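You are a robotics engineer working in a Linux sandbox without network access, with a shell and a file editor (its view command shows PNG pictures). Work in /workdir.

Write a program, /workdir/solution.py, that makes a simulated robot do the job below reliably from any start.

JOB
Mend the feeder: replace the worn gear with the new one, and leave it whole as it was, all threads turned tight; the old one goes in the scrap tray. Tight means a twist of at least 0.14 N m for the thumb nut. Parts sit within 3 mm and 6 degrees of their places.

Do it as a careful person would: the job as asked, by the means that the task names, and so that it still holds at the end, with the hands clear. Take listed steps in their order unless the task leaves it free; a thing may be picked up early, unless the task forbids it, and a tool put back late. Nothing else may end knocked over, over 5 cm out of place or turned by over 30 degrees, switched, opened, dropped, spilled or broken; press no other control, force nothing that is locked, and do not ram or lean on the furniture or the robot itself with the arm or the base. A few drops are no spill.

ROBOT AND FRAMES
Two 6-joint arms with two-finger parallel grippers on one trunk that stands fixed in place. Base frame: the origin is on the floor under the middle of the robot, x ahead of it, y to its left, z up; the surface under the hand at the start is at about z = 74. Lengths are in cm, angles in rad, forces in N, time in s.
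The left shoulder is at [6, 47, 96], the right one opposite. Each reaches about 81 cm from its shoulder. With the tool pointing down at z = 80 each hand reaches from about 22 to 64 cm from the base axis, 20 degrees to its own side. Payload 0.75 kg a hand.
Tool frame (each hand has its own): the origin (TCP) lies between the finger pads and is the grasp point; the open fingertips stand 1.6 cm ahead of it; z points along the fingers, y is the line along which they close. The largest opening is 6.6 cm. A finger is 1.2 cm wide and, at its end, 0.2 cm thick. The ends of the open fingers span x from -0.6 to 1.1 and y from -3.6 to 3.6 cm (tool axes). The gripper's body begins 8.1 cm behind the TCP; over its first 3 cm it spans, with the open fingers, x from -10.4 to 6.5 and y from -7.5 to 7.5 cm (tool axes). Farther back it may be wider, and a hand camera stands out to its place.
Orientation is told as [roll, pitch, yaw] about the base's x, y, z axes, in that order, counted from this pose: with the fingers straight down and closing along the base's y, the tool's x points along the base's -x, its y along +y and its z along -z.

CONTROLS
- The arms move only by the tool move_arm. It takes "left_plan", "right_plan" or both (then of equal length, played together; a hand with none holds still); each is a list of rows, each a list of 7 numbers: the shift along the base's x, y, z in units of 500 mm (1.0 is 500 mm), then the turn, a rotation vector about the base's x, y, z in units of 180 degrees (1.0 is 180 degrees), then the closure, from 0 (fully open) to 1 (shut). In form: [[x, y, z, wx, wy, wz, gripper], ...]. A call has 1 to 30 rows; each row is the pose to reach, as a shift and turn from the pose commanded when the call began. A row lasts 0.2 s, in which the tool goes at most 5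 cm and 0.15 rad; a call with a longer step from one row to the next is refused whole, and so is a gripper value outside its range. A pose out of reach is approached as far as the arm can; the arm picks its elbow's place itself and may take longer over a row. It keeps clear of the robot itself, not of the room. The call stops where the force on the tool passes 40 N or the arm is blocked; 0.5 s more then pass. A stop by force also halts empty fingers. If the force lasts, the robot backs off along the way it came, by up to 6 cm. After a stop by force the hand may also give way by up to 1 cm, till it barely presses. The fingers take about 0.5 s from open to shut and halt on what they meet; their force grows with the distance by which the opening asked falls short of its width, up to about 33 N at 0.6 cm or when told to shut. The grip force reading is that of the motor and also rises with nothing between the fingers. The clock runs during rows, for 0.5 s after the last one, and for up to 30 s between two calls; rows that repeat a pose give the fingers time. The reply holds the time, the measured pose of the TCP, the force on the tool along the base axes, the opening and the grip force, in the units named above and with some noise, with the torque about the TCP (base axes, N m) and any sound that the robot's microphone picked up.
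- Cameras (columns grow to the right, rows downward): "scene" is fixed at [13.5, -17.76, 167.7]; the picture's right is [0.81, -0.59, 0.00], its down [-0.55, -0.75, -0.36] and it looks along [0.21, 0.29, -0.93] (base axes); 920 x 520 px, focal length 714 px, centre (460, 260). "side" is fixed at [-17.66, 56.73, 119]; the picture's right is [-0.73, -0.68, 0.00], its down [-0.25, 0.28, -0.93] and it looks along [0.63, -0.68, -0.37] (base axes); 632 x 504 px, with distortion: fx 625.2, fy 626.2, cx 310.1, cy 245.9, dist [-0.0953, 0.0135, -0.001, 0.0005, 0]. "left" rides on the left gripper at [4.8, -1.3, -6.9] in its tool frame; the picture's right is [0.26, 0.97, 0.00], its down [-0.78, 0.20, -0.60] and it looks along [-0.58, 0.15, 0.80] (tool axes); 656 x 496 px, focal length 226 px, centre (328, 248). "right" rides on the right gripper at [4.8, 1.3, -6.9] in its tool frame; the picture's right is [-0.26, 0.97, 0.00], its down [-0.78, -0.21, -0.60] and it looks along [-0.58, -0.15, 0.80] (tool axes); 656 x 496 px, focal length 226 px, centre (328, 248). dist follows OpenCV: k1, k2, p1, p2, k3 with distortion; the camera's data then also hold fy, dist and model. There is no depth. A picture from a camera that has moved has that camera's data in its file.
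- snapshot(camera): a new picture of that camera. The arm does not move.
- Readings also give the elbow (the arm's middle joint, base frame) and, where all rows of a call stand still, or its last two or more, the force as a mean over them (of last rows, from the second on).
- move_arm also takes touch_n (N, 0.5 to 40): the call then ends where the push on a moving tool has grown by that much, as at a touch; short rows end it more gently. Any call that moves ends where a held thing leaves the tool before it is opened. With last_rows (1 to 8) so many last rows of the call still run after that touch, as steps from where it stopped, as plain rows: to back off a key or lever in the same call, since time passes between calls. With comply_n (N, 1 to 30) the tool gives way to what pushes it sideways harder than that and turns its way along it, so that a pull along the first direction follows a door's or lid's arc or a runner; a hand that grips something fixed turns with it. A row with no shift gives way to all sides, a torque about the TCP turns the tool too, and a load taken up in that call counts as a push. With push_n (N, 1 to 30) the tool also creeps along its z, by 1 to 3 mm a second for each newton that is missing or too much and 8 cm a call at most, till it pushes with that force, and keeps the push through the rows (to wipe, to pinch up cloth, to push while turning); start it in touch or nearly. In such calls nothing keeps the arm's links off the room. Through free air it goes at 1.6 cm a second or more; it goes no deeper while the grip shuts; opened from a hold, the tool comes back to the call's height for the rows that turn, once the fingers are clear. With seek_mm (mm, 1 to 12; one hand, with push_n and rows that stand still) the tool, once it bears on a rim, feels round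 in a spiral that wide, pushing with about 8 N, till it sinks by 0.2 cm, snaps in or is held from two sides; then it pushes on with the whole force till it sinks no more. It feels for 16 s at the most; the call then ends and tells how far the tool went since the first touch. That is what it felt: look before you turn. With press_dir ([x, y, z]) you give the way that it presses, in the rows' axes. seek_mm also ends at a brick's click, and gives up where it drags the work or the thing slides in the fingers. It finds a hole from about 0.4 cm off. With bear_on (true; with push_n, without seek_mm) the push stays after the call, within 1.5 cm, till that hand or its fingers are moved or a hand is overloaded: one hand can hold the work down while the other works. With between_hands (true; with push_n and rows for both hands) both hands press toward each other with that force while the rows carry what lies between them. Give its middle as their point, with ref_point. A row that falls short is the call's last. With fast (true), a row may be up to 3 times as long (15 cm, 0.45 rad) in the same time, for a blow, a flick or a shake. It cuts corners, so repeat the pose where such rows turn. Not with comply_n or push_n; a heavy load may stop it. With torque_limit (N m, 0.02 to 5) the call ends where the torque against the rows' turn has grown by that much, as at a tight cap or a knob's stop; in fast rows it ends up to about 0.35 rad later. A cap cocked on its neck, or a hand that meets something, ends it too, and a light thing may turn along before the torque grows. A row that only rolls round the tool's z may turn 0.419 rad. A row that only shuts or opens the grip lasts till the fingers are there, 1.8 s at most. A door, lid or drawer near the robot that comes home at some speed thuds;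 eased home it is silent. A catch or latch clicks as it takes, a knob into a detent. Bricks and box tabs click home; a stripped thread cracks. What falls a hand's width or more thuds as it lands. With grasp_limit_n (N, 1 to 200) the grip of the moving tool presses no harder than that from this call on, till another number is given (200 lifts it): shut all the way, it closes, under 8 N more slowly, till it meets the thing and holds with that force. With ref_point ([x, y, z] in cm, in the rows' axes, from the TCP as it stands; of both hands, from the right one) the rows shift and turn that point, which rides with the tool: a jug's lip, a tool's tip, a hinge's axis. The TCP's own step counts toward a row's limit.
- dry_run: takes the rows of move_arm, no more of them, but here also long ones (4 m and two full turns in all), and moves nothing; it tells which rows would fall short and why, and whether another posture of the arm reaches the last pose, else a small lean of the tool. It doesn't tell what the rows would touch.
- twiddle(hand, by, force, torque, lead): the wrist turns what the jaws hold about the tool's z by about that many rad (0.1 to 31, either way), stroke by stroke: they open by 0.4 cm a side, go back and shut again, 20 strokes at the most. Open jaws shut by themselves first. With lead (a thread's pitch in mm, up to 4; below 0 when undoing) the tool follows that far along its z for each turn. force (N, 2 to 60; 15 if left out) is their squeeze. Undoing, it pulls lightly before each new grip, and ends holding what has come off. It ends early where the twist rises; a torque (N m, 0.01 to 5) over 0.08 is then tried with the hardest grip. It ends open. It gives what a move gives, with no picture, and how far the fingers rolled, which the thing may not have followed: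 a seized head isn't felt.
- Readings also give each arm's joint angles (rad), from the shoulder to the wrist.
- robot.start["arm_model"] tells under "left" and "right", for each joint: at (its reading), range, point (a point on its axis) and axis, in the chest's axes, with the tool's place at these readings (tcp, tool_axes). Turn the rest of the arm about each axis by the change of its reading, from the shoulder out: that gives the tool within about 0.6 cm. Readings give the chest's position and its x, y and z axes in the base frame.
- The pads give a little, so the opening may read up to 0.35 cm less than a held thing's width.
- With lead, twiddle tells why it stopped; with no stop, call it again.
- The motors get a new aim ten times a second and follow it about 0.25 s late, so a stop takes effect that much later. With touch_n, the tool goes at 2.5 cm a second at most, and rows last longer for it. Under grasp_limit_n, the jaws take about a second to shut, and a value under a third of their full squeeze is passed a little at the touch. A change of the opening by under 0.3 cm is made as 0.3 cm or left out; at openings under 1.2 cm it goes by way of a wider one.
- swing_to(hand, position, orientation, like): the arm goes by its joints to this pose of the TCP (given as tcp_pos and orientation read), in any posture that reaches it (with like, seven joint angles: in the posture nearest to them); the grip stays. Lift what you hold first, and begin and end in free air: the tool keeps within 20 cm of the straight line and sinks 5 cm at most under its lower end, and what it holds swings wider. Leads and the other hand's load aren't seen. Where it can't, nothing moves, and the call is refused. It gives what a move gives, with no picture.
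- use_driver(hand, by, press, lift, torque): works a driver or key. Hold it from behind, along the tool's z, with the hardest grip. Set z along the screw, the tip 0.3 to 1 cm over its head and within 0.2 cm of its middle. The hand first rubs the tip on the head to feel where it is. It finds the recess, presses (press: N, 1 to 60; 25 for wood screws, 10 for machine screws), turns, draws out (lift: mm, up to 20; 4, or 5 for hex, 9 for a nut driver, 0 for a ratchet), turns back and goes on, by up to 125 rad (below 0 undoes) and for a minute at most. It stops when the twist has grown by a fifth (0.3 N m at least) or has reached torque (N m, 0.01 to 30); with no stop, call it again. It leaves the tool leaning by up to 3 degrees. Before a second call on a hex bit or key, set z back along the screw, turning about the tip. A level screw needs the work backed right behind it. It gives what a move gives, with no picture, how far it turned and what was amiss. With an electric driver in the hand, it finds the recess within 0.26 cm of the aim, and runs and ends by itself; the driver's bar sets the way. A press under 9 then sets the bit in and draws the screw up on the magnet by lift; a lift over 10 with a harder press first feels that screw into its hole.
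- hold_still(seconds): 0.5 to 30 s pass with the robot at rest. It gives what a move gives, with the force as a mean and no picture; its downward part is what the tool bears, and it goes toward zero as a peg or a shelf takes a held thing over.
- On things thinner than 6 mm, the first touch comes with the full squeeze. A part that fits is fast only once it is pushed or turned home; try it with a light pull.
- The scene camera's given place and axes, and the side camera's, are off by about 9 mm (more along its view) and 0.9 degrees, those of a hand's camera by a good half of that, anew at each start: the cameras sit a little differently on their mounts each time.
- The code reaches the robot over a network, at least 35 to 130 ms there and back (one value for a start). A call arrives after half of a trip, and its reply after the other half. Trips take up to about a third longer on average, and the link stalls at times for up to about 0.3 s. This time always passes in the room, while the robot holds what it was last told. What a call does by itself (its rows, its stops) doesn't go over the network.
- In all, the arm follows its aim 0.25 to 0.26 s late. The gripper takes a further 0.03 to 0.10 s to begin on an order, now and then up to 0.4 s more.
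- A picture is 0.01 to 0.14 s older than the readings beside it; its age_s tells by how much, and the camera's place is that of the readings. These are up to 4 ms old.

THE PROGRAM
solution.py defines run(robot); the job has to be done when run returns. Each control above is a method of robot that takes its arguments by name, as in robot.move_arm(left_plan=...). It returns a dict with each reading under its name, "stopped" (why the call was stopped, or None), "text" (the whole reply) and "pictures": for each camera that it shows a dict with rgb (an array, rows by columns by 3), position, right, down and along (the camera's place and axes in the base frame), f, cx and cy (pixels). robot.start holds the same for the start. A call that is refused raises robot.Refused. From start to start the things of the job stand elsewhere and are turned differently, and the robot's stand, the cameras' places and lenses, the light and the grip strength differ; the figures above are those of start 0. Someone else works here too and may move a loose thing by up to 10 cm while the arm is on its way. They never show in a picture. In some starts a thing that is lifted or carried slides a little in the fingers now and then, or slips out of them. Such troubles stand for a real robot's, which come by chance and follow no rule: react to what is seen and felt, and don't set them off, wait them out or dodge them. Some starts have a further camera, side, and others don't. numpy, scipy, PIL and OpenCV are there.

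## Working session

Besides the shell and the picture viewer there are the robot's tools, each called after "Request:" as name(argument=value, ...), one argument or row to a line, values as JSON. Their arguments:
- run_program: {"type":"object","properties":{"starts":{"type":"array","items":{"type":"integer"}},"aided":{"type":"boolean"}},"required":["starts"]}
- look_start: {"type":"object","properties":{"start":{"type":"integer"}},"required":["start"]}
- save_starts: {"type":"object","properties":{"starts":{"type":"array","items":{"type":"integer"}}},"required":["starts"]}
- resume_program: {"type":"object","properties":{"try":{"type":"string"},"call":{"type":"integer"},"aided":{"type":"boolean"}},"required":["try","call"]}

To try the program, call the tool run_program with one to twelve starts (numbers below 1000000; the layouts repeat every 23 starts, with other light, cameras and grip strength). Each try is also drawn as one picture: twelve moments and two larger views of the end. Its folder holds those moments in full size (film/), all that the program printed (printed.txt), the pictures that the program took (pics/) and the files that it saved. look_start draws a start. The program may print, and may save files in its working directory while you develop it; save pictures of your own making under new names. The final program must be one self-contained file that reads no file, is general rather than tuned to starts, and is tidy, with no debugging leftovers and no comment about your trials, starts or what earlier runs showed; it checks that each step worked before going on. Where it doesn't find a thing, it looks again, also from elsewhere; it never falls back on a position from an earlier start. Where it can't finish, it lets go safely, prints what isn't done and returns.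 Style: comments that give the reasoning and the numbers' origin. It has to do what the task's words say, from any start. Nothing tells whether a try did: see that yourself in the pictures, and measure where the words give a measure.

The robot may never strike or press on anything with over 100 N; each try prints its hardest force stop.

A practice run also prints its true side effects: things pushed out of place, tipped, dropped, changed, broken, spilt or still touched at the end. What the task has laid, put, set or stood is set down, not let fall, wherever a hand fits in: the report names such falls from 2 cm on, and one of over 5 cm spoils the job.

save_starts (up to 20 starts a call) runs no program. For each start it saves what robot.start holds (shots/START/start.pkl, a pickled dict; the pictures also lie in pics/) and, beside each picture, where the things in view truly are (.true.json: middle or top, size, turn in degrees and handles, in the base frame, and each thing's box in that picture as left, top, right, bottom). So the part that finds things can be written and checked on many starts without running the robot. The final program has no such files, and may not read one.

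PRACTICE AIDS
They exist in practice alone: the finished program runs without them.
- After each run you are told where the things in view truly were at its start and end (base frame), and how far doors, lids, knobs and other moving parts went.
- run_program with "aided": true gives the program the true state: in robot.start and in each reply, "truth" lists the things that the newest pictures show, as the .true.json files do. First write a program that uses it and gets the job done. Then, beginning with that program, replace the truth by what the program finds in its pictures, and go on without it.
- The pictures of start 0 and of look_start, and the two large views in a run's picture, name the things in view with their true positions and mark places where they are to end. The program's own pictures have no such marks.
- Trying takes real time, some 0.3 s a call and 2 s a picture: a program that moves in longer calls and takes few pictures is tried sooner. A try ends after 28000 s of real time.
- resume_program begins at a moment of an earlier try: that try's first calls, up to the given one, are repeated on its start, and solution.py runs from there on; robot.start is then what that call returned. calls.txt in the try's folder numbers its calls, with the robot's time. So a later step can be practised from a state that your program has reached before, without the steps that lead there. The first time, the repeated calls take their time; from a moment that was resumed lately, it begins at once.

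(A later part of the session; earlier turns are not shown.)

```bash
cd /workdir; sed -n 1,310p src/50_job.py
```

```text
# ---------------------------------------------------------------- the job

CARRY = 11.4        # height of fingertips or a part's foot on the way: the whole feeder is 10 high
PAD = 0.25          # the middle of the pads' ends lies this far along the tool's x
TEETH = 1.94        # what the fingers read on a gear's teeth
PITCH = 0.08        # of the nut's thread
ASKED = 0.14        # N m on the nut
TIGHT = 0.21        # what it is turned to, as readings scatter by 0.03


def turns(span, step):
    return [upright([0, 0, 0], angle * DEG) for angle in range(0, span, step)]


def title(name):
    return PARTS[name].title if name in PARTS else 'scrap tray'


class Job:
    """Knows where everything is, and moves the parts one at a time.

    Places count from the feeder as the scene camera first shows it; each hand learns its own
    errors against that. A part is in `mounted`, in `loose`, in a hand, or else has to be sought.
    """

    def __init__(self, robot):
        _J['job'] = self; robot = SPY(robot)  #dbg
        self.robot = robot
        self.hands = [Hand(robot, 'left'), Hand(robot, 'right')]
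        self.active = None
        self.mounted, self.loose = ['worn', 'cover', 'nut', 'wheel'], {}
        self.last_seen, self.mistaken, self.laid_with = {}, [], {}
        self.tight = self.snapped = False
        self.thread = 0.0       # how far the nut has been undone, rad
        self.twists = []        # what the wrist has read in running it down

    # ---- what is where

    def feeder_model(self, sharp=('cover',)):
        return FRAME + [Solid(piece.stuff, piece.points + PARTS[name].seat, piece.sharp and name in sharp)
                        for name in self.mounted for piece in solids(MODEL[name])]

    def bodies(self, but=None):
        """Everything on the bench as (model, pose)."""
        bodies = [(FRAME, self.feeder)] + [(MODEL[name], self.seat(name)) for name in self.mounted if name != but]
        return bodies + [(MODEL[name], pose) for name, pose in self.loose.items() if name != but]

    def seat(self, name, height=None):
        x, y, z = PARTS[name].seat
        return self.feeder @ Pose([x, y, z if height is None else height])

    def survey(self):
        """A scene picture with both arms out of the way."""
        self.use(None)
        view = View(self.robot.snapshot(camera='scene')['pictures']['scene'])
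        self.bench = Bench(view)
        KEEP('scene', view)  #dbg
        return view

    def find_feeder(self):
        model = self.feeder_model(sharp=('cover', 'wheel'))
        for _ in range(3):
            view = self.survey()
            merit, pose = max(scan(view, self.bench, model, turns(360, 15), ()), key=itemgetter(0), default=(0, None))
            LOG('feeder', merit, pose and pose.p, pose and pose.yaw / DEG)  #dbg
            if merit > 0.55:    # the feeder has 0.7 or more, nothing else 0.4
                self.feeder = upright([*pose.p[:2], BENCH], pose.yaw)
                self.first, self.homes = self.bench, [(self.feeder.p, 11)]
                return view
        raise Trouble('the feeder is not to be seen')

    def may_hold(self, place):
        """Whether a thing of the job can be here: not amid what else stood on the bench at the start."""
        near = [length((place - known)[:2]) < reach for known, reach in self.homes]
        return len(near) < 3 or any(near) or self.first.room[self.first.cell(place)] > 0.5

    def sight(self, name, view, others):
        """Take the likeliest place of a thing in a view: near where it last was, and not where it was sought in vain."""
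        last, rests = self.last_seen.get(name, self.feeder.p), turns(dict(tray=90, cover=180).get(name, 1), 10)
        found = [(merit - np.interp(length((pose.p - last)[:2]), [0, 20, 60], [0, 0.08, 1])
                  - 0.15 * sum(length((pose.p - place)[:2]) < 1.5 for place in self.mistaken), pose)
                 for merit, pose in scan(view, self.bench, MODEL[name], rests, others) if self.may_hold(pose.p)]
        merit, pose = max(found, key=itemgetter(0), default=(0, None))
        LOG('sight', name, [f'{m:.2f} {(p.p - self.feeder.p)[:2]}' for m, p in sorted(found, key=lambda e: -e[0])[:5]])  #dbg
        if merit < 0.45:
            return False
        around = pose @ (2.5 * np.array([rest.R[0] for rest in turns(360, 30)]))
        if name != 'tray' and self.bench.bare[self.bench.cell(around)].mean() < 0.2:
            pose = Pose(view.onto_level(pose.p, BENCH + FLOOR), pose.R)
        self.loose[name] = upright(pose.p, pose.yaw)
        if name in ('tray', 'new') and name not in self.last_seen:
            self.homes.append((pose.p, 7))
        self.last_seen[name] = pose.p
        TRUTH(name, pose)  #dbg
        return True

    def seek(self, name):
        """Look for a thing with the scene camera, then with a hand's from three sides of its last place."""
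        if self.sight(name, self.survey(), self.bodies()):
            return
        last = self.last_seen.get(name, self.feeder.p)
        hand = self.choose(last, self.worker, 6 * DEG)
        self.use(hand)
        hand.set_opening(OPENING)
        for yaw in np.array([0, -90, 90]) * DEG:
            above = pointing_down([*last[:2], BENCH + 19], yaw) @ Pose([3, 0, 0])
            self.approach(hand, hand.leaned(above)[0], 0)
            if self.sight(name, self.see(hand, name + '_seek'), self.bodies() + hand.in_the_way()):
                return
        raise Trouble(f'the {title(name)} is not to be seen')

    def see(self, hand, tag=''):
        """A hand picture, from which the hand's errors and the sit of its load are brought up to date."""
        view = hand.look()
        hand.see_fixed(view, self.feeder_model(), self.feeder, [(MODEL[name], at) for name, at in self.loose.items()])
        if hand.held:
            hand.see_held(view, self.bodies())
            TRUTH(hand.held, hand.pose @ hand.grip)  #dbg
        KEEP(tag, view, hand)  #dbg
        return view

    def spot(self, hand, view, name, reach):
        """Find a loose thing in a hand picture, near where it should be."""
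        expected, others = self.loose.pop(name), self.bodies() + hand.in_the_way()
        angles = (-12, -6, 0, 6, 12) if name in ('cover', 'tray') else (0,)
        start, score = search(view, MODEL[name], [expected @ upright([0, 0, 0], a * DEG) for a in angles], others, reach)
        fit = fit_part(view, name, [start], expected, [2, 2, 0.1, 0.01, 0.01, 0.2], others)
        LOG('spot', name, score, fit.share, fit.count, fit.pose.p - self.feeder.p, 'moved', fit.pose.p - expected.p)  #dbg
        TRUTH(name, fit.pose)  #dbg
        if score + fit.share < 1.15:    # the thing itself has 1.3 or more, anything else 1.0 at the most
            self.mistaken.append(expected.p)
            raise Mishap(f'the {title(name)} is not where it was')
        self.mistaken = []
        self.loose[name], self.last_seen[name] = upright(fit.pose.p, fit.pose.yaw), fit.pose.p

    def sits(self, hand, view, name, height):
        """How far a part is seen over this height on its pin; None if it isn't seen there."""
        place, others = self.seat(name, height), self.bodies(but=name) + hand.in_the_way()
        starts = [place.shifted(UP * dz) for dz in (0, 0.4, -0.4)]
        fit = fit_part(view, name, starts, place, [0.05, 0.05, 0.5, 0.02, 0.02, 0.08], others)
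        LOG('sits', name, fit.share, fit.count, fit.pose.p - place.p)  #dbg
        TRUTH(name, fit.pose)  #dbg
        return fit.pose.p[2] - place.p[2] if fit.share > 0.5 else None

    # ---- getting about

    def use(self, hand):
        """Only one arm is over the work at a time; the other waits at its own side, out of the scene picture."""
        if self.active not in (None, hand):
            rest = self.active
            rest.travel(rest.pose.shifted(UP * max(0, CARRY + 6 - rest.height)), self.parked(rest))
            rest.swing(rest.command)
        self.active = hand
        if hand and not hand.calibrated:
            self.calibrate(hand)

    @staticmethod
    def parked(hand):
        return pointing_down([28, 45 * hand.sign, 100])

    def calibrate(self, hand):
        """Look at the fingers and the feeder from well above, then closer."""
        for back, aside, height in ((6, 0, 18), (9, 4, 20), (5, -3, 16), (10, 0, 24)):
            hand.set_opening(OPENING)
            hand.travel(pointing_down(self.feeder.p + [-back, aside * hand.sign, height]))
            view = hand.look()
            known = hand.see_fingers(view) and hand.see_fixed(view, self.feeder_model(), self.feeder)
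            KEEP('calib', view, hand)  #dbg
            if known:
                hand.set_opening(3.0)
                hand.see_fingers(hand.look())
                hand.travel(pointing_down(self.feeder.p + [-4, 0, CARRY + TIP + 0.5]))
                view = hand.look()
                hand.calibrated = hand.see_fixed(view, self.feeder_model(), self.feeder)
                KEEP('calib', view, hand)  #dbg
                if hand.calibrated:
                    return
            hand.forget()
        raise Trouble(f'the {hand.side} camera does not show the feeder')

    def approach(self, hand, tool, height):
        """Go over everything to a pose, but stay so far above it."""
        def aloft(pose):
            return pose.shifted(UP * max(0, CARRY - hand.height_at(pose)))
        hand.travel(aloft(hand.pose), aloft(tool), tool.shifted(UP * height))

    def clearance(self, tool, opening, but=None):
        points = tool @ gripper_points(opening)
        return min([self.bench.gap(points)] + [piece.gap(pose.inv() @ points) for model, pose in self.bodies(but)
                                               for piece in solids(model) if piece.points[:, 2].max() > FLOOR])

    def stance(self, hand, tools, name, yaw):
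        """The best of these tool poses, leaned as far as the reach asks. Room round the gripper counts
        most, then a small lean and one that the pads can pivot with, then the wished yaw."""
        def room(tool):
            return self.clearance(tool, PARTS[name].opening, but=name)

        def cost(tool):
            at_stop = abs(hand.angles_for(tool)[5]) > STROKE
            return (6 * max(1.5 - room(tool), 0) + 20 * abs(tool.R[2, 1]) + 8 * abs(tool.R[2, 0])
                    + abs(wrap(tool.yaw - yaw)) + 100 * at_stop)

        best = min((hand.leaned(tool)[0] for tool in tools), key=cost)
        LOG('stance', name, 'yaw', best.yaw / DEG, 'lean', 180 - best.tilt / DEG, 'room', room(best), 'cost', cost(best))  #dbg
        if room(best) < 0:
            self.mistaken.append(best @ [0, 0, TIP])
            raise Mishap(f'there is no room for the gripper at the {title(name)}')
        return best

    @property
    def across(self):
        """The tool's yaw at the feeder: the fingers close across the cover, clear of the posts."""
        return self.feeder.yaw - np.pi / 2

    @staticmethod
    def grasp(name, place, yaw, pad=PAD):
        return pointing_down(place + UP * (PARTS[name].tips + TIP), yaw) @ Pose([-pad, 0, 0])

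    # ---- taking

    def close_on(self, hand, name, tool):
        """Go down round a part and shut the fingers. On a gear's teeth they are too low: it is taken by its hub."""
        hand.slide(tool)
        if hand.height > hand.height_at(tool) + 0.5:
            raise Mishap(f'the fingers came down on something at the {title(name)}')
        for higher in (0, 0.3):
            hand.settle(tool.shifted(UP * higher), 0.1)
            hand.set_opening(-1)
            STATE(hand, 'shut', tool)  #dbg
            if abs(hand.width - PARTS[name].width) < 0.3:
                return
            if name not in ('worn', 'new') or abs(hand.width - TEETH) > 0.2:
                break
            hand.set_opening(PARTS[name].opening)
        raise Mishap(f'the fingers have no proper hold of the {title(name)}')

    def hold(self, hand, name, place):
        """Note that the part has come into the hand; the pads have set it square between them."""
        grip = hand.pose.inv() @ place
        axis = grip.R[:, 2]
        hand.held, hand.grip = name, Pose(grip.p * [1, 0, 1], turn_onto(axis, axis * [1, 0, 1]) @ grip.R)
        self.loose.pop(name, None)
        if name in self.mounted:
            self.mounted.remove(name)

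    def reach_for(self, hand, name, tool):
        """Come down to just over a mounted part, looking on the way."""
        hand.set_opening(PARTS[name].opening)
        self.approach(hand, tool, 3.2)
        hand.swing(hand.command)
        self.see(hand, name + '_a')
        hand.slide(tool.shifted(UP * 1.6), 0.5)
        self.see(hand, name + '_b')

    def take_off(self, hand, name):
        place = self.seat(name)
        if name == 'nut':
            self.unscrew(hand)
        else:
            tool = self.grasp(name, place.p, self.across)
            self.reach_for(hand, name, tool)
            self.close_on(hand, name, tool)
            self.hold(hand, name, place)
        # Push fits let go at up to 25 N; the arm stops at 40.
        if not hand.rise(PARTS[name].entry + 0.8 - hand.height, limit=35):
            self.let_go(hand)
            self.mounted.append(name)
            raise Mishap(f'the {title(name)} does not come off')

    def pick_up(self, hand, name):
        """Take a loose part, if possible just as it was laid down, so that it keeps its turn."""
        hand.set_opening(PARTS[name].opening)
        place = self.loose[name]
        yaws = place.yaw + np.array([-1, 1]) * np.pi / 2 if name == 'cover' else self.across + np.arange(24) * np.pi / 12
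        tools = [self.grasp(name, place.p, yaw) for yaw in yaws]
        tools += [tool.turned(turn(tool.R[:, 1] * pitch * DEG), [PAD, 0, TIP]) for tool in tools for pitch in (-20, 20)]
        tool = self.stance(hand, tools, name, self.laid_with.get(name, self.across))
        relative = place.inv() @ tool

        def aim():
            now = self.loose[name]
            return (now if name == 'cover' else Pose(now.p, place.R)) @ relative

        self.approach(hand, tool, 3.8)
        hand.swing(hand.command)
        self.spot(hand, self.see(hand, name + '_a'), name, 45)
        if length((aim().p - hand.pose.p)[:2]) > 1.0:
            hand.travel(aim().shifted(UP * 3.5))
        hand.slide(aim().shifted(UP * 1.8), 0.5)
        self.spot(hand, self.see(hand, name + '_b'), name, 15)
        self.close_on(hand, name, aim())
        now = self.loose[name]
        self.hold(hand, name, now if name == 'cover' else upright(now.p, hand.pose.yaw - self.across + self.feeder.yaw))
        hand.rise(0.8)

    # ---- putting

    def let_go(self, hand):
        """Open where the hand is, and draw the fingers straight up off the part. Returns where that is left."""
        name, place = hand.held, hand.pose @ hand.grip
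        hand.relax()
        hand.held = None
        hand.set_opening(PARTS[name].opening)
        STATE(hand, 'open')  #dbg
        hand.rise(1.2)
        hand.travel(hand.pose.shifted(UP * 2.2))
        return place
```

```bash
cd /workdir; sed -n 310,602p src/50_job.py; cat dev/ed.py dev/build.sh dev/x_fault.py; cat dev/kv.py dev/brief.py
```

```text
    def set_down(self, hand, tool):
        """Lower the load till the bench or the tray bears it."""
        name = hand.held
        hand.slide(tool.shifted(UP * 0.6), 0.5)
        if hand.slide(tool.shifted(-1.2 * UP)) or hand.height > hand.height_at(tool) + 0.7:
            raise Mishap(f'the {title(name)} did not meet the ground where it should')
        level = (tool @ hand.point)[2]
        place = self.let_go(hand)
        self.loose[name] = upright([*place.p[:2], level], place.yaw)
        self.last_seen[name], self.laid_with[name] = place.p, tool.yaw
        self.spot(hand, self.see(hand, name + '_left'), name, 25)

    def lay_aside(self, hand, reachers):
        """Lay the load on bare bench near the feeder, where these hands reach well and it is in nobody's way."""
        name, grid = hand.held, Bench.GRID[::4, ::4].reshape(-1, 3)
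        room = self.bench.room[self.bench.cell(grid)]
        for other, at in self.loose.items():
            room = np.minimum(room, np.linalg.norm(grid - at.p, axis=1) - np.linalg.norm(MODEL[other][0].points[:, :2], axis=1).max())
        room = room - np.linalg.norm(MODEL[name][0].points[:, :2], axis=1).max()
        far = np.max([np.linalg.norm((grid - each.shoulder)[:, :2], axis=1) for each in reachers], axis=0)
        behind = np.maximum(grid[:, 0] - self.feeder.p[0], 0)
        cost = (np.linalg.norm(grid - self.feeder.p, axis=1) + 8 * np.maximum(3.5 - room, 0) + 4 * np.maximum(far - 56, 0)
                + 2 * np.maximum(7 - self.bench.inland[self.bench.cell(grid)], 0) + behind
                + 1e3 * (room < 0.5) + 10 * np.maximum(TRUNK + 3.5 - grid[:, 0], 0))
        spots = grid[np.argsort(cost)[:40]]
        for margin in (2.0, 0.7):
            for yaw in self.feeder.yaw + np.array([0, 90, 45, -45, -90, 180]) * DEG:
                for spot in spots:
                    tool = upright(spot, yaw) @ hand.grip.inv()
                    if self.clearance(tool, PARTS[name].opening) > margin and hand.reaches(tool):
                        LOG('lay', name, spot - self.feeder.p, yaw / DEG, 'room', self.bench.room[self.bench.cell(spot)])  #dbg
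                        self.approach(hand, tool, 2.5)
                        self.see(hand, name + '_lay')
                        return self.set_down(hand, upright(spot, yaw) @ hand.grip.inv())
        raise Trouble('there is no room on the bench')

    def scrap(self, hand):
        """Stand the worn gear in the tray; in a far tray, 1.5 cm to the near side."""
        def aim(yaws):
            tray = self.loose['tray'].p + UP * FLOOR
            spot = tray + 1.5 * unit((hand.shoulder - tray) * [1, 1, 0]) * (hand.lean_at(tray) > 0)
            return self.stance(hand, [upright(spot, yaw) @ hand.grip.inv() for yaw in yaws], 'worn', self.across)

        tool = aim(self.feeder.yaw + np.arange(24) * np.pi / 12)
        self.approach(hand, tool, 5.0)
        self.spot(hand, self.see(hand, 'tray'), 'tray', 45)
        tool = aim([(tool @ hand.grip).yaw])
        hand.travel(tool.shifted(UP * 2.5))
        self.set_down(hand, tool)

    def off_pin(self, hand):
        """How far the load is seen beside and over the place where it should rest.

        In touch the links give, so the readings are up to 0.4 cm low; such a picture isn't kept in mind.
        """
        name, error, doubt = hand.held, hand.error, hand.doubt
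        hand.doubt = doubt + np.diag(np.square([0.3 * DEG] * 6 + [0] * 6 + [0.1, 0.1, 0.3]))
        self.see(hand, hand.held + '_down')
        miss = hand.pose @ hand.point - self.seat(name, PARTS[name].rests).p
        hand.error, hand.doubt = error, doubt
        LOG('put_on', name, 'aside', length(miss[:2]), 'over', miss[2])  #dbg
        return length(miss[:2]), miss[2]

    def put_on(self, hand):
        """Thread the load onto its pin. Where it stays on the pin's tip, the hole is felt for; then it is aimed anew."""
        name, part = hand.held, PARTS[hand.held]

        def at(height):
            return self.seat(name, height).shifted(FAULT(name)) @ upright([0, 0, 0], spin) @ hand.grip.inv()  #dbg
            return self.seat(name, height) @ upright([0, 0, 0], spin) @ hand.grip.inv()

        spin = np.pi * (abs(wrap((self.feeder @ hand.grip.inv()).yaw - self.across)) > np.pi / 2)
        self.approach(hand, at(part.entry), 2.0)
        self.see(hand, name + '_i')
        for wide in (3, 4, 6):
            hand.slide(at(part.entry + 0.9))
            self.see(hand, name + '_j')
            hand.slide(at(part.entry + 0.35))
            hand.settle(at(part.entry + 0.35))
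            hand.heard.clear()
            hand.slide(at(part.rests - 0.9), 0.25, 8)
            aside, over = self.off_pin(hand)
            if aside < 0.45 and over > 0.2:
                hand.feel(wide)
                aside, over = self.off_pin(hand)
            if aside < 0.45 and over <= 0.2:    # beside its pin, a part is 0.8 cm off at the least
                break
            hand.relax()
            hand.rise(part.entry + 1.2 - hand.height, 25)
        else:
            raise Mishap(f'the {part.title} does not go on')
        if name == 'wheel':
            hand.slide(hand.pose.shifted(-0.6 * UP), 0.25, 20, until='snap')
        self.let_go(hand)
        self.snapped = name == 'wheel' and 'snap' in hand.heard
        self.mounted.append(name)
        if self.sits(hand, self.see(hand, name + '_on'), name, part.rests) is None:
            raise Mishap(f'the {part.title} has not stayed on')

    def press_wheel(self, hand):
        """Press on the wheel's top with the shut fingers till it snaps on. If it bears more than a push fit takes, it is on."""
        top = pointing_down(self.seat('wheel').p + UP * (1.6 + TIP), self.across) @ Pose([-PAD, 0, 0])
        self.approach(hand, top, 1.5)
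        hand.set_opening(0.2)
        hand.swing(hand.command)
        self.see(hand, 'press')
        hand.heard.clear()
        hand.slide(top.shifted(-1.0 * UP), 0.25, 33, until='snap')
        borne = hand.bearing
        hand.relax()
        hand.travel(top.shifted(UP * 2))
        self.snapped = 'snap' in hand.heard or borne > 33
        if not self.snapped:
            raise Mishap('the feed wheel has not snapped on')

    # ---- the thumb nut

    def nut_height(self):
        return PARTS['nut'].seat[2] + np.clip(PITCH * self.thread / (2 * np.pi), 0, 0.5)

    def grip_nut(self, hand, roll):
        """From just over the nut, roll the wrist to this angle and take the nut on the wrist's axis."""
        hand.roll(roll - hand.rolled)
        tool = self.grasp('nut', self.seat('nut', self.nut_height()).p, hand.pose.yaw, pad=0)
        self.close_on(hand, 'nut', tool)

    def release_nut(self, hand):
        hand.relax()
        hand.set_opening(PARTS['nut'].opening)

    def unscrew(self, hand):
        """Turn the nut back stroke by stroke, till a light pull lifts it."""
        self.reach_for(hand, 'nut', self.grasp('nut', self.seat('nut').p, self.across, pad=0))
        for _ in range(16):
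            self.grip_nut(hand, -STROKE)
            start = hand.rolled
            hand.roll(STROKE - start)
            self.thread += hand.rolled - start
            STATE(hand, f'undone {self.thread:.1f}')  #dbg
            place = self.seat('nut', self.nut_height())
            held = hand.pose.inv() @ place
            if hand.rise(0.7, limit=10):
                self.hold(hand, 'nut', hand.pose @ Pose(held.p, held.R) @ upright([0, 0, 0], hand.pose.yaw - self.across))
                return
            self.release_nut(hand)
        raise Trouble('the thumb nut does not come off')

    def turn_nut(self, hand, angle):
        """Turn the gripped nut clockwise, and tell the twist beyond the wrist's friction.

        That friction is the usual reading, as the nut runs freely nearly all the way.
        """
        hand.roll(-angle)
        self.thread -= angle
        self.twists.append(hand.twist)
        LOG(f'  screw #{_J["n"]} {self.thread:.2f} tw {hand.twist:.2f} over {hand.twist - np.median(self.twists[:30]):.2f} w {hand.width} B {hand.bearing:.1f} z {hand.height:.2f}')  #dbg
        return hand.twist - np.median(self.twists[:30])

    def stroke_down(self, hand):
        """One stroke; True if it ended early on the nut's twist. Once the nut bears, that grows by 0.7 N m per rad.

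        Pads that slip under it would walk off the nut after a radian, so 0.7 rad of twisting end it too.
        """
        self.grip_nut(hand, STROKE)
        over, hard = [0.0] * 7, False
        while hand.rolled > 0.1 - STROKE and not hard:
            # The last stroke of undoing may have been idle, so the seat can come that much earlier.
            angle = 0.1 if max(over[-3:]) > 0.07 else 0.25 if self.thread < 2 * STROKE + 1 else 1.0
            over.append(self.turn_nut(hand, min(angle, hand.rolled + STROKE)))
            hard = np.median(over[-3:]) >= TIGHT or over[-7] > 0.07 and np.mean(over[-7:]) > 0.07
        self.release_nut(hand)
        return hard

    def screw_down(self, hand):
        """Run the nut down till it is hard to turn, see that it is down, and try its twist with a fresh grip."""
        tool = self.grasp('nut', self.seat('nut', self.nut_height()).p, self.across, pad=0)
        self.reach_for(hand, 'nut', tool)
        if not any(self.stroke_down(hand) for _ in range(12)):
            raise Mishap('the thumb nut does not get tight')
        hand.rise(1.5)
        hand.roll(hand.sign * hand.angles_for(tool)[5] - hand.rolled)
        gap = self.sits(hand, self.see(hand, 'nut_tight'), 'nut', None)
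        if gap is None or gap > 0.15:
            raise Mishap('the thumb nut is hard to turn, but not down')
        self.grip_nut(hand, hand.rolled)
        self.tight = any(self.turn_nut(hand, 0.05) >= ASKED + 0.03 for _ in range(4))
        LOG('PROBE', self.twists[-1] - np.median(self.twists[:30]))  #dbg
        self.release_nut(hand)
        hand.rise(1.5)
        if not self.tight:
            raise Mishap('the thumb nut has given way when tried')

    # ---- the steps

    def choose(self, place, first, lean):
        """The hand for a place: `first`, unless it would lean more than this and the other is better off."""
        second = self.hands[first is self.hands[0]]
        return first if first.lean_at(place) <= max(lean, second.lean_at(place) + 3 * DEG) else second

    def recover(self, name):
        """After a mishap: lay down what is held, get clear, and look whether the part is on the feeder."""
        hand = self.active
        if hand is None:
            return
        if name not in self.loose:
            self.last_seen[name] = hand.pose.p
        if hand.held:
            hand.relax()
            hand.rise(1.5, 30)
            self.lay_aside(hand, [hand])
            return
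        hand.set_opening(max(hand.width, PARTS[name].opening))
        hand.rise(1.0)
        hand.travel(hand.pose.shifted(UP * max(0, CARRY - hand.height)))
        hand.swing(hand.command)
        self.loose.pop(name, None)
        if name in self.mounted:
            self.mounted.remove(name)
        if hand is self.worker and length((hand.pose.p - self.seat(name).p)[:2]) < 5:
            hand.travel(self.grasp(name, self.seat(name, CARRY).p, self.across))
            if self.sits(hand, self.see(hand, name + '_lost'), name, PARTS[name].seat[2]) is not None:
                self.mounted.append(name)

    def move(self, name, goal):
        """Bring a part to the 'bench', the 'tray' or the 'feeder'. What one hand can't reach, the other hands on."""
        giver = self.choose(self.loose['tray'].p, self.worker, 12 * DEG) if goal == 'tray' else self.worker
        taker = self.worker if name in self.mounted else self.choose(self.loose[name].p, giver, 6 * DEG)
        self.use(taker)
        (self.take_off if name in self.mounted else self.pick_up)(taker, name)
        askew = goal == 'feeder' and taker.grip.tilt < 170 * DEG
        if taker is not giver:
            self.lay_aside(taker, self.hands)
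        elif goal == 'bench' or askew:
            self.lay_aside(giver, [giver])
        else:
            (self.scrap if goal == 'tray' else self.put_on)(giver)

    def fasten(self, name):
        self.use(self.worker)
        (self.screw_down if name == 'nut' else self.press_wheel)(self.worker)

    def scrapped(self):
        both = 'tray' in self.loose and 'worn' in self.loose
        return both and np.abs(self.loose['tray'].inv() @ self.loose['worn'].p)[:2].max() < 4.6

    def to_do(self):
        """What is not done yet, in its order, as (words, thing, step)."""
        steps = [('find', name, partial(self.seek, name)) for name in ['tray', *PARTS]
                 if name not in self.mounted and name not in self.loose]
        stripping = 'worn' in self.mounted
        if stripping:
            steps += [('take off', name, partial(self.move, name, 'bench')) for name in self.mounted[:0:-1]]
        if not self.scrapped():
            steps.append(('scrap', 'worn', partial(self.move, 'worn', 'tray')))
        for name in ('new', 'cover', 'nut', 'wheel'):
            if stripping or name not in self.mounted:
                steps.append(('put on', name, partial(self.move, name, 'feeder')))
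            if name in ('nut', 'wheel') and not (self.tight if name == 'nut' else self.snapped):
                steps.append(('fasten', name, partial(self.fasten, name)))
        return steps

    def run(self):
        for hand in self.hands:
            hand.swing(hand.angles_for(self.parked(hand)))
        view = self.find_feeder()
        self.worker = min(self.hands, key=lambda hand: length(self.seat('nut').p - hand.shoulder))
        for name in ('tray', 'new'):
            self.sight(name, view, self.bodies())
        tries = Counter()
        while self.to_do():
            words, name, step = self.to_do()[0]
            tries[words, name] += 1
            if tries[words, name] > 8:
                raise Trouble(f'all tries to {words} the {title(name)} have failed')
            try:
                LOG('MOVE', words, name, f'#{_J.get("n")}')  #dbg
                step()
            except (Mishap, self.robot.Refused) as mishap:
                print(f'Trying again: {mishap}.')
                LOG('MISHAP', mishap, f'#{_J.get("n")}')  #dbg
                self.recover(name)
        self.survey()
        LOG('DONE', f'#{_J.get("n")}')  #dbg


def run(robot):
    job = Job(robot)
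    try:
        job.run()
    except (Trouble, Mishap) as trouble:
        print(f'Not finished: {trouble}.')
        LOG('FAILED', trouble)  #dbg
def sub(path, old, new, count=1):
    path = '/workdir/src/' + dict(D='00_dbg.py', G='10_geometry.py', M='20_models.py', V='30_vision.py', B='35_bench.py', H='40_hand.py', J='50_job.py').get(path, path)
    s = open(path).read()
    assert s.count(old) >= 1, (path, old)
    assert count != 1 or s.count(old) == 1, ('many', path, old)
    open(path, 'w').write(s.replace(old, new))
def between(path, a, b, new):
    path = '/workdir/src/' + dict(D='00_dbg.py', G='10_geometry.py', M='20_models.py', V='30_vision.py', B='35_bench.py', H='40_hand.py', J='50_job.py').get(path, path)
    s = open(path).read()
    assert s.count(a) == 1, a
    i = s.index(a); j = s.index(b, i + 1) if b else len(s)
    open(path, 'w').write(s[:i] + new + s[j:])
#!/bin/bash
cd /workdir; cat src/*.py "$@" > solution.py; python3 -m py_compile solution.py

_J['fault'] = dict(new=np.array([0.25, 0.1, 0]), cover=np.array([-0.15, 0.2, 0]), nut=np.array([0.1, -0.25, 0]), wheel=np.array([-0.2, -0.15, 0]))
"""kv.py out cols scale crop files... : montage of k*.pkl; env OV=1 overlays the model"""
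import sys, os, pickle, glob, numpy as np, cv2
OFFLINE=True
exec(''.join(open(f).read() for f in sorted(glob.glob('/workdir/src/[0-3]*.py'))))
def load(fn):
    d=pickle.load(open(fn,'rb'))
    if 'jpg' in d: d['rgb']=cv2.imdecode(d['jpg'],1)
    p,R=d['cam']
    v=View(dict(rgb=d['rgb'],f=d['f'],cx=d['centre'][0]+.5,cy=d['centre'][1]+.5,position=p,right=R[:,0],down=R[:,1],along=R[:,2]))
    return d,v
def bodies_of(d):
    bodies=[]
    if 'tool' in d: bodies.append((fingers(d['width']),Pose(*d['tool'])))
    if d.get('held'): bodies.append((MODEL[d['held']],Pose(*d['tool'])@Pose(*d['grip'])))
    if 'F' in d:
        F=Pose(*d['F']); bodies.append((FRAME,F))
        for n in d.get('on',[]): bodies.append((MODEL[n],F@Pose(PARTS[n].seat)))
    for n,p in d.get('loose',{}).items(): bodies.append((MODEL[n],Pose(*p)))
    return bodies
if __name__=='__main__':
    out,cols,scale,crop=sys.argv[1],int(sys.argv[2]),float(sys.argv[3]),sys.argv[4]
    ims=[]
    for fn in sys.argv[5:]:
        d,v=load(fn)
        im=d['rgb'].copy()
        x0,y0,x1,y1=(0,0,im.shape[1],im.shape[0]) if crop=='-' else map(int,crop.split(','))
        im=cv2.resize(im[y0:y1,x0:x1],None,fx=scale,fy=scale,interpolation=cv2.INTER_CUBIC if scale>=1 else cv2.INTER_AREA)
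        if os.environ.get('OV'):
            bodies=bodies_of(d)
            for i,(m,p) in enumerate(bodies):
                m=[Solid(s.stuff,s.points,s.sharp or s.stuff=='steel') if isinstance(s,Solid) else s for s in m]
                try: o=Outline(v,m,p,bodies[:i]+bodies[i+1:])
                except Exception as e: continue
                for u in o.pixels:
                    cv2.circle(im,tuple(np.round(((u+.5)-[x0,y0])*scale-.5).astype(int).tolist()),0 if scale<3 else 1,(0,255,0),-1)
        cv2.putText(im,fn.split('/')[-2].split('_')[-1][5:]+' '+os.path.basename(fn)[:-4],(4,14),0,0.45,(255,255,0),1)
        ims.append(im)
    h,w=max(i.shape[0] for i in ims),max(i.shape[1] for i in ims)
    ims=[np.pad(i,((0,h-i.shape[0]),(0,w-i.shape[1]),(0,0))) for i in ims]
    while len(ims)%cols: ims.append(ims[0]*0)
    cv2.imwrite(out,np.vstack([np.hstack(ims[i:i+cols]) for i in range(0,len(ims),cols)])[...,::-1])
"""brief.py NNN: verdict per start from the logs' last truth"""
import sys, glob, pickle, re, numpy as np
for r in sorted(glob.glob(f'/workdir/runs/{sys.argv[1]}_start*'), key=lambda s: int(s.split('start')[1])):
    log = open(r + '/log.txt').read()
    end = re.findall(r'^(?:DONE|FAILED).*', log, re.M)
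    puts = ' '.join(f'{n}:{a}/{o}' for n, a, o in re.findall(r'^put_on (\w+) aside (\S+) over (\S+)', log, re.M))
    print('==', r.split('/')[-1], int(r.split('start')[1]) % 23, end, puts, re.findall(r'^PROBE (\S+)', log, re.M))
    for l in re.findall(r'^(?:MISHAP|NOTE).*', log, re.M):
        if not re.search(r"None \['heard: (pop|snap)'\]|since the first touch", l): print('     ', l[:170])
```

```bash
cd /workdir; ls runs | tail -30; for s in 1035 1041 1044; do ls runs/025_start$s | head -100 | tr '\n' ' '; echo; done; grep -n -v -E '^   step|^fixed' runs/025_start1035/log.txt | sed -n '/MISHAP/,$p' | head -40
```

```text
022_start1013
022_start1014
022_start1015
022_start1016
023_start1013
023_start1014
024_start1018
024_start1019
024_start1025
024_start1026
024_start1027
024_start1028
024_start1029
024_start1030
024_start1031
024_start1032
024_start1033
024_start1034
025_start1035
025_start1036
025_start1037
025_start1038
025_start1039
025_start1040
025_start1041
025_start1042
025_start1043
025_start1044
025_start1045
025_start1046
calls.txt film film.png k001_scene.pkl k002_calib.pkl k003_calib.pkl k004_wheel_a.pkl k005_wheel_b.pkl k006_wheel_lay.pkl k007_wheel_left.pkl k008_nut_a.pkl k009_nut_b.pkl k010_nut_lay.pkl k011_nut_left.pkl k012_cover_a.pkl k013_cover_b.pkl k014_cover_lay.pkl k015_cover_left.pkl k016_worn_a.pkl k017_worn_b.pkl k018_worn_lay.pkl k019_worn_left.pkl k020_calib.pkl k021_calib.pkl k022_worn_a.pkl k023_worn_b.pkl k024_tray.pkl k025_worn_left.pkl k026_new_a.pkl k027_new_b.pkl k028_new_lost.pkl k029_scene.pkl k030_new_a.pkl k031_new_b.pkl k032_scene.pkl k033_new_a.pkl k034_new_b.pkl k035_scene.pkl k036_new_a.pkl k037_new_b.pkl k038_scene.pkl k039_new_a.pkl k040_new_b.pkl k041_scene.pkl k042_new_a.pkl k043_new_b.pkl k044_scene.pkl k045_new_a.pkl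 k046_new_b.pkl k047_scene.pkl k048_new_a.pkl k049_new_b.pkl k050_scene.pkl log.txt pics printed.txt solution.py 
calls.txt film film.png k001_scene.pkl k002_calib.pkl k003_calib.pkl k004_calib.pkl k005_wheel_a.pkl k006_wheel_b.pkl k007_wheel_lay.pkl k008_wheel_left.pkl k009_nut_a.pkl k010_nut_b.pkl k011_nut_lay.pkl k012_nut_left.pkl k013_cover_a.pkl k014_cover_b.pkl k015_cover_lay.pkl k016_cover_left.pkl k017_worn_a.pkl k018_worn_b.pkl k019_worn_lay.pkl k020_worn_left.pkl k021_calib.pkl k022_calib.pkl k023_worn_a.pkl k024_worn_b.pkl k025_scene.pkl k026_worn_a.pkl k027_worn_b.pkl k028_scene.pkl k029_worn_a.pkl k030_worn_b.pkl k031_scene.pkl k032_worn_a.pkl k033_worn_b.pkl k034_scene.pkl k035_worn_a.pkl k036_worn_b.pkl k037_scene.pkl k038_worn_a.pkl k039_worn_b.pkl k040_scene.pkl k041_worn_a.pkl k042_worn_b.pkl k043_scene.pkl log.txt pics printed.txt solution.py 
calls.txt film film.png k001_scene.pkl k002_calib.pkl k003_calib.pkl k004_wheel_a.pkl k005_wheel_b.pkl k006_wheel_lay.pkl k007_wheel_left.pkl k008_nut_a.pkl k009_nut_b.pkl k010_nut_lay.pkl k011_nut_left.pkl k012_cover_a.pkl k013_cover_b.pkl k014_cover_lay.pkl k015_cover_left.pkl k016_worn_a.pkl k017_worn_b.pkl k018_worn_lay.pkl k019_worn_left.pkl k020_calib.pkl k021_calib.pkl k022_worn_a.pkl k023_worn_b.pkl k024_tray.pkl k025_worn_left.pkl k026_new_a.pkl k027_new_b.pkl k028_new_i.pkl k029_new_j.pkl k030_new_down.pkl k031_new_on.pkl k032_cover_a.pkl k033_cover_b.pkl k034_cover_i.pkl k035_cover_j.pkl k036_cover_down.pkl k037_cover_on.pkl k038_nut_a.pkl k039_nut_b.pkl k040_scene.pkl k041_nut_a.pkl k042_nut_b.pkl k043_nut_i.pkl k044_nut_j.pkl k045_nut_down.pkl k046_nut_on.pkl k047_nut_a.pkl k048_nut_b.pkl k049_nut_lost.pkl k050_nut_a.pkl k051_nut_b.pkl k052_nut_lost.pkl k053_nut_a.pkl k054_nut_b.pkl k055_nut_lost.pkl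 k056_nut_a.pkl k057_nut_b.pkl k058_nut_lost.pkl k059_scene.pkl k060_nut_a.pkl k061_nut_b.pkl k062_nut_lost.pkl k063_scene.pkl k064_nut_a.pkl k065_nut_b.pkl k066_nut_i.pkl k067_nut_j.pkl k068_nut_down.pkl k069_nut_on.pkl k070_nut_a.pkl k071_nut_b.pkl k072_nut_tight.pkl k073_wheel_a.pkl k074_wheel_b.pkl k075_wheel_i.pkl k076_wheel_j.pkl k077_wheel_down.pkl k078_wheel_on.pkl k079_press.pkl k080_scene.pkl log.txt pics printed.txt solution.py 
314:MISHAP the new gear slipped out of the fingers #318
317:PIC k028_new_lost
318:sits new 0.09 4 [-0.01 -0.   -0.28]
319:      TRUE new [-5.   10.3   0.01] est-true [  4.99 -10.3    4.71] yaw 165.00 tilt 103 est tilt 0.12
320:MOVE find new #324
321:PIC k029_scene
322:sight new ['0.79 [-4.94 10.69]', '0.78 [-4.95 10.69]', '0.47 [-5.73 10.21]', '0.21 [-16.13   4.87]']
323:      TRUE new [-5.   10.3   0.01] est-true [ 0.06  0.4  -0.01] yaw 165.00 tilt 103 est tilt 0.01
324:MOVE put on new #327
325:stance new yaw -90.62 lean 0.00 room 1.55 cost 0.00
327:PIC k030_new_a
328:spot new 0.75 0.60 45 [-4.98 10.18  0.  ] moved [-0.05 -0.51  0.  ]
329:      TRUE new [-5.   10.3   0.01] est-true [ 0.02 -0.12 -0.01] yaw 165.00 tilt 103 est tilt 0.12
336:PIC k031_new_b
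337:spot new 0.69 0.62 53 [-4.87 10.22  0.01] moved [0.11 0.03 0.01]
338:      TRUE new [-5.   10.3   0.01] est-true [ 0.13 -0.09  0.  ] yaw 165.00 tilt 103 est tilt 0.26
348:shut #347 p [-4.96 10.01  1.21] off [-0.09  0.05] lean [-0.3  0.4] B 0.8 F [-2  3] tw 0.05 w 2.10 q2 1.72 lead [  2 -13 -10   2  -5   0]
351:shut #351 p [-4.55  9.58  2.31] off [ 0.32 -0.39] lean [-1.4  1.4] B -1.6 F [1 0] tw -0.05 w 0.00 q2 1.72 lead [  1 -20  -6   0   0  -2]
352:MISHAP the fingers have no proper hold of the new gear #351
356:MOVE find new #357
357:PIC k032_scene
358:sight new ['0.86 [-4.8  11.01]', '0.84 [-4.93 10.89]', '0.40 [-5.45  9.87]', '0.21 [-15.79   4.38]']
359:      TRUE new [-4.9  10.7   0.01] est-true [ 0.1   0.31 -0.01] yaw 16.00 tilt 90 est tilt 0.00
360:MOVE put on new #360
361:stance new yaw -90.62 lean 0.00 room 1.55 cost 0.00
363:PIC k033_new_a
364:spot new 0.68 0.63 47 [-4.79 10.58 -0.01] moved [ 0.   -0.43 -0.01]
365:      TRUE new [-4.9  10.7   0.01] est-true [ 0.11 -0.12 -0.02] yaw 16.00 tilt 90 est tilt 0.03
373:PIC k034_new_b
374:spot new 0.69 0.54 49 [-4.57 10.82 -0.01] moved [0.22 0.24 0.  ]
375:      TRUE new [-4.9  10.7   0.01] est-true [ 0.33  0.12 -0.02] yaw 16.00 tilt 90 est tilt 0.23
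386:shut #382 p [-4.61 10.6   1.3 ] off [-0.04  0.03] lean [-0.4  0.2] B -1.1 F [ 2 -3] tw -0.03 w 1.98 q2 1.73 lead [ -4 -34  -6   2  -5   1]
389:shut #386 p [-4.53 10.53  1.64] off [ 0.04 -0.04] lean [-0.4  0.4] B 3.6 F [-2  1] tw 0.03 w 1.70 q2 1.73 lead [ -3 -10  -4   3  -2  -2]
390:NOTE 387 left stopped in row 1 (left hand): the held thing left the tool; the commanded pose is now the measured one ['stopped in row 1 (left hand): the held thing left the tool; the commanded pose is now the measured one']
391:MISHAP the new gear slipped out of the fingers #387
393:MOVE find new #391
394:PIC k035_scene
395:sight new ['0.86 [-4.24 10.54]', '0.84 [-4.55 10.58]', '0.39 [-5.08  9.61]']
396:      TRUE new [-4.4  10.4   0.11] est-true [ 0.16  0.14 -0.11] yaw 179.00 tilt 90 est tilt 0.01
397:MOVE put on new #394
```

```bash
cd /workdir; grep -h -E "slipped" runs/0*/log.txt | sort | uniq -c | sort -rn | head -40; grep -l -E "slipped" runs/0*/log.txt
```

```text
      1 MISHAP the worn gear slipped out of the fingers #271
      1 MISHAP the worn gear slipped out of the fingers #240
      1 MISHAP the worn gear slipped out of the fingers #228
      1 MISHAP the worn gear slipped out of the fingers #225
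      1 MISHAP the thumb nut slipped out of the fingers #445
      1 MISHAP the new gear slipped out of the fingers #387
      1 MISHAP the new gear slipped out of the fingers #318
      1 MISHAP the new gear slipped out of the fingers #257
      1 MISHAP the feed wheel slipped out of the fingers #39
      1 MISHAP the cover slipped out of the fingers #378
      1 MISHAP the cover slipped out of the fingers #186
runs/017_start0/log.txt
runs/024_start1018/log.txt
runs/024_start1019/log.txt
runs/024_start1025/log.txt
runs/024_start1027/log.txt
runs/024_start1033/log.txt
runs/025_start1035/log.txt
runs/025_start1039/log.txt
runs/025_start1041/log.txt
runs/025_start1044/log.txt
```

```bash
cd /workdir; python3 dev/kv.py v/t1.png 3 2.2 200,110,460,330 runs/025_start1035/k030* runs/025_start1035/k031* runs/025_start1035/k034* runs/025_start1041/k026* runs/025_start1041/k027* runs/025_start1041/k030* runs/025_start1044/k039* runs/025_start1044/k041* runs/025_start1044/k042*; ls runs/023_start1014 | tr '\n' ' '; for s in 1041 1044; do grep -n -v -E '^   step|^fixed' runs/025_start$s/log.txt | grep -B6 -A8 -m1 MISHAP; done
```

```text
calls.txt film film.png k001_scene.pkl k002_calib.pkl k003_calib.pkl k004_wheel_a.pkl k005_wheel_b.pkl k006_wheel_lay.pkl k007_wheel_left.pkl k008_nut_a.pkl k009_nut_b.pkl k010_nut_lay.pkl k011_nut_left.pkl k012_cover_a.pkl k013_cover_b.pkl k014_cover_lay.pkl k015_cover_left.pkl k016_worn_a.pkl k017_worn_b.pkl k018_tray.pkl k019_worn_left.pkl k020_new_a.pkl k021_new_b.pkl k022_new_i.pkl k023_new_j.pkl k024_new_down.pkl k025_new_down.pkl k026_new_j.pkl k027_new_down.pkl k028_new_on.pkl k029_cover_a.pkl k030_cover_b.pkl k031_cover_i.pkl k032_cover_j.pkl k033_cover_down.pkl k034_cover_on.pkl k035_nut_a.pkl k036_scene.pkl k037_nut_a.pkl k038_nut_b.pkl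 k039_nut_i.pkl k040_nut_j.pkl k041_nut_down.pkl k042_nut_down.pkl k043_nut_on.pkl k044_nut_lost.pkl k045_scene.pkl k046_nut_a.pkl k047_scene.pkl k048_nut_seek.pkl k049_nut_seek.pkl k050_nut_a.pkl k051_scene.pkl k052_nut_seek.pkl k053_nut_a.pkl k054_scene.pkl k055_nut_seek.pkl k056_nut_seek.pkl k057_nut_seek.pkl log.txt pics printed.txt solution.py 242:PIC k024_worn_b
243:spot worn 1.00 0.85 44 [-13.06  -8.54  -0.13] moved [0.02 0.03 0.  ]
244:      TRUE worn [-12.6   -8.5    0.01] est-true [-0.46 -0.03 -0.14] yaw -90.00 tilt 0 est tilt 0.24
252:shut #266 p [-13.05  -8.8    1.02] off [ 0.01 -0.02] lean [0.4 0.3] B 2.7 F [0 0] tw 0.04 w 1.48 q2 1.07 lead [ -2 -10  -8   2   4   0]
257:stance worn yaw -90.91 lean 0.33 room 1.94 cost 0.05
258:NOTE 271 right stopped in row 5 (right hand): the held thing left the tool; the commanded pose is now the measured one ['stopped in row 5 (right hand): the held thing left the tool; the commanded pose is now the measured one']
259:MISHAP the worn gear slipped out of the fingers #271
262:MOVE find worn #276
263:PIC k025_scene
264:sight worn ['0.77 [-14.44  -8.23]', '0.45 [-10.89   7.26]', '0.45 [-10.89   7.26]', '0.36 [ -8.6  -28.39]', '0.26 [-18.65  12.57]']
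265:      TRUE worn [-14.4   -8.5    0.11] est-true [-0.04  0.27 -0.11] yaw -93.00 tilt 90 est tilt 0.01
266:MOVE scrap worn #279
267:stance worn yaw -90.91 lean 0.00 room 2.94 cost 0.00
269:PIC k026_worn_a
270:spot worn 0.83 0.54 22 [-14.82  -8.65   0.  ] moved [-0.38 -0.42  0.  ]
451:      TRUE nut [-6.   10.1   0.01] est-true [-0.07  0.09 -0.03] yaw -93.00 tilt 0 est tilt 0.03
458:PIC k039_nut_b
459:spot nut 0.87 0.98 54 [-6.08 10.2  -0.02] moved [-0.    0.01 -0.  ]
460:      TRUE nut [-6.   10.1   0.01] est-true [-0.08  0.1  -0.03] yaw -93.00 tilt 0 est tilt 0.08
468:shut #442 p [-5.77 10.24  0.39] off [0.06 0.04] lean [-0.1 -0.2] B 2.8 F [0 1] tw -0.06 w 2.07 q2 1.73 lead [ 1 -8 -2  4  1  1]
471:NOTE 445 left stopped in row 4 (left hand): the held thing left the tool; the commanded pose is now the measured one ['stopped in row 4 (left hand): the held thing left the tool; the commanded pose is now the measured one']
472:MISHAP the thumb nut slipped out of the fingers #445
474:MOVE find nut #449
475:PIC k040_scene
476:sight nut ['0.78 [-9.46 12.12]', '0.78 [-9.46 12.12]', '0.40 [-18.2    9.63]', '0.31 [-20.     3.49]', '-0.13 [ -8.13 -28.61]']
477:      TRUE nut [-9.5  12.3   0.01] est-true [ 0.04 -0.18 -0.01] yaw -141.00 tilt 180 est tilt 0.00
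478:MOVE put on nut #452
479:stance nut yaw -0.01 lean 0.00 room 2.20 cost 0.04
481:PIC k041_nut_a
482:spot nut 0.97 0.98 46 [-9.65 12.26 -0.11] moved [-0.19  0.14 -0.11]
```

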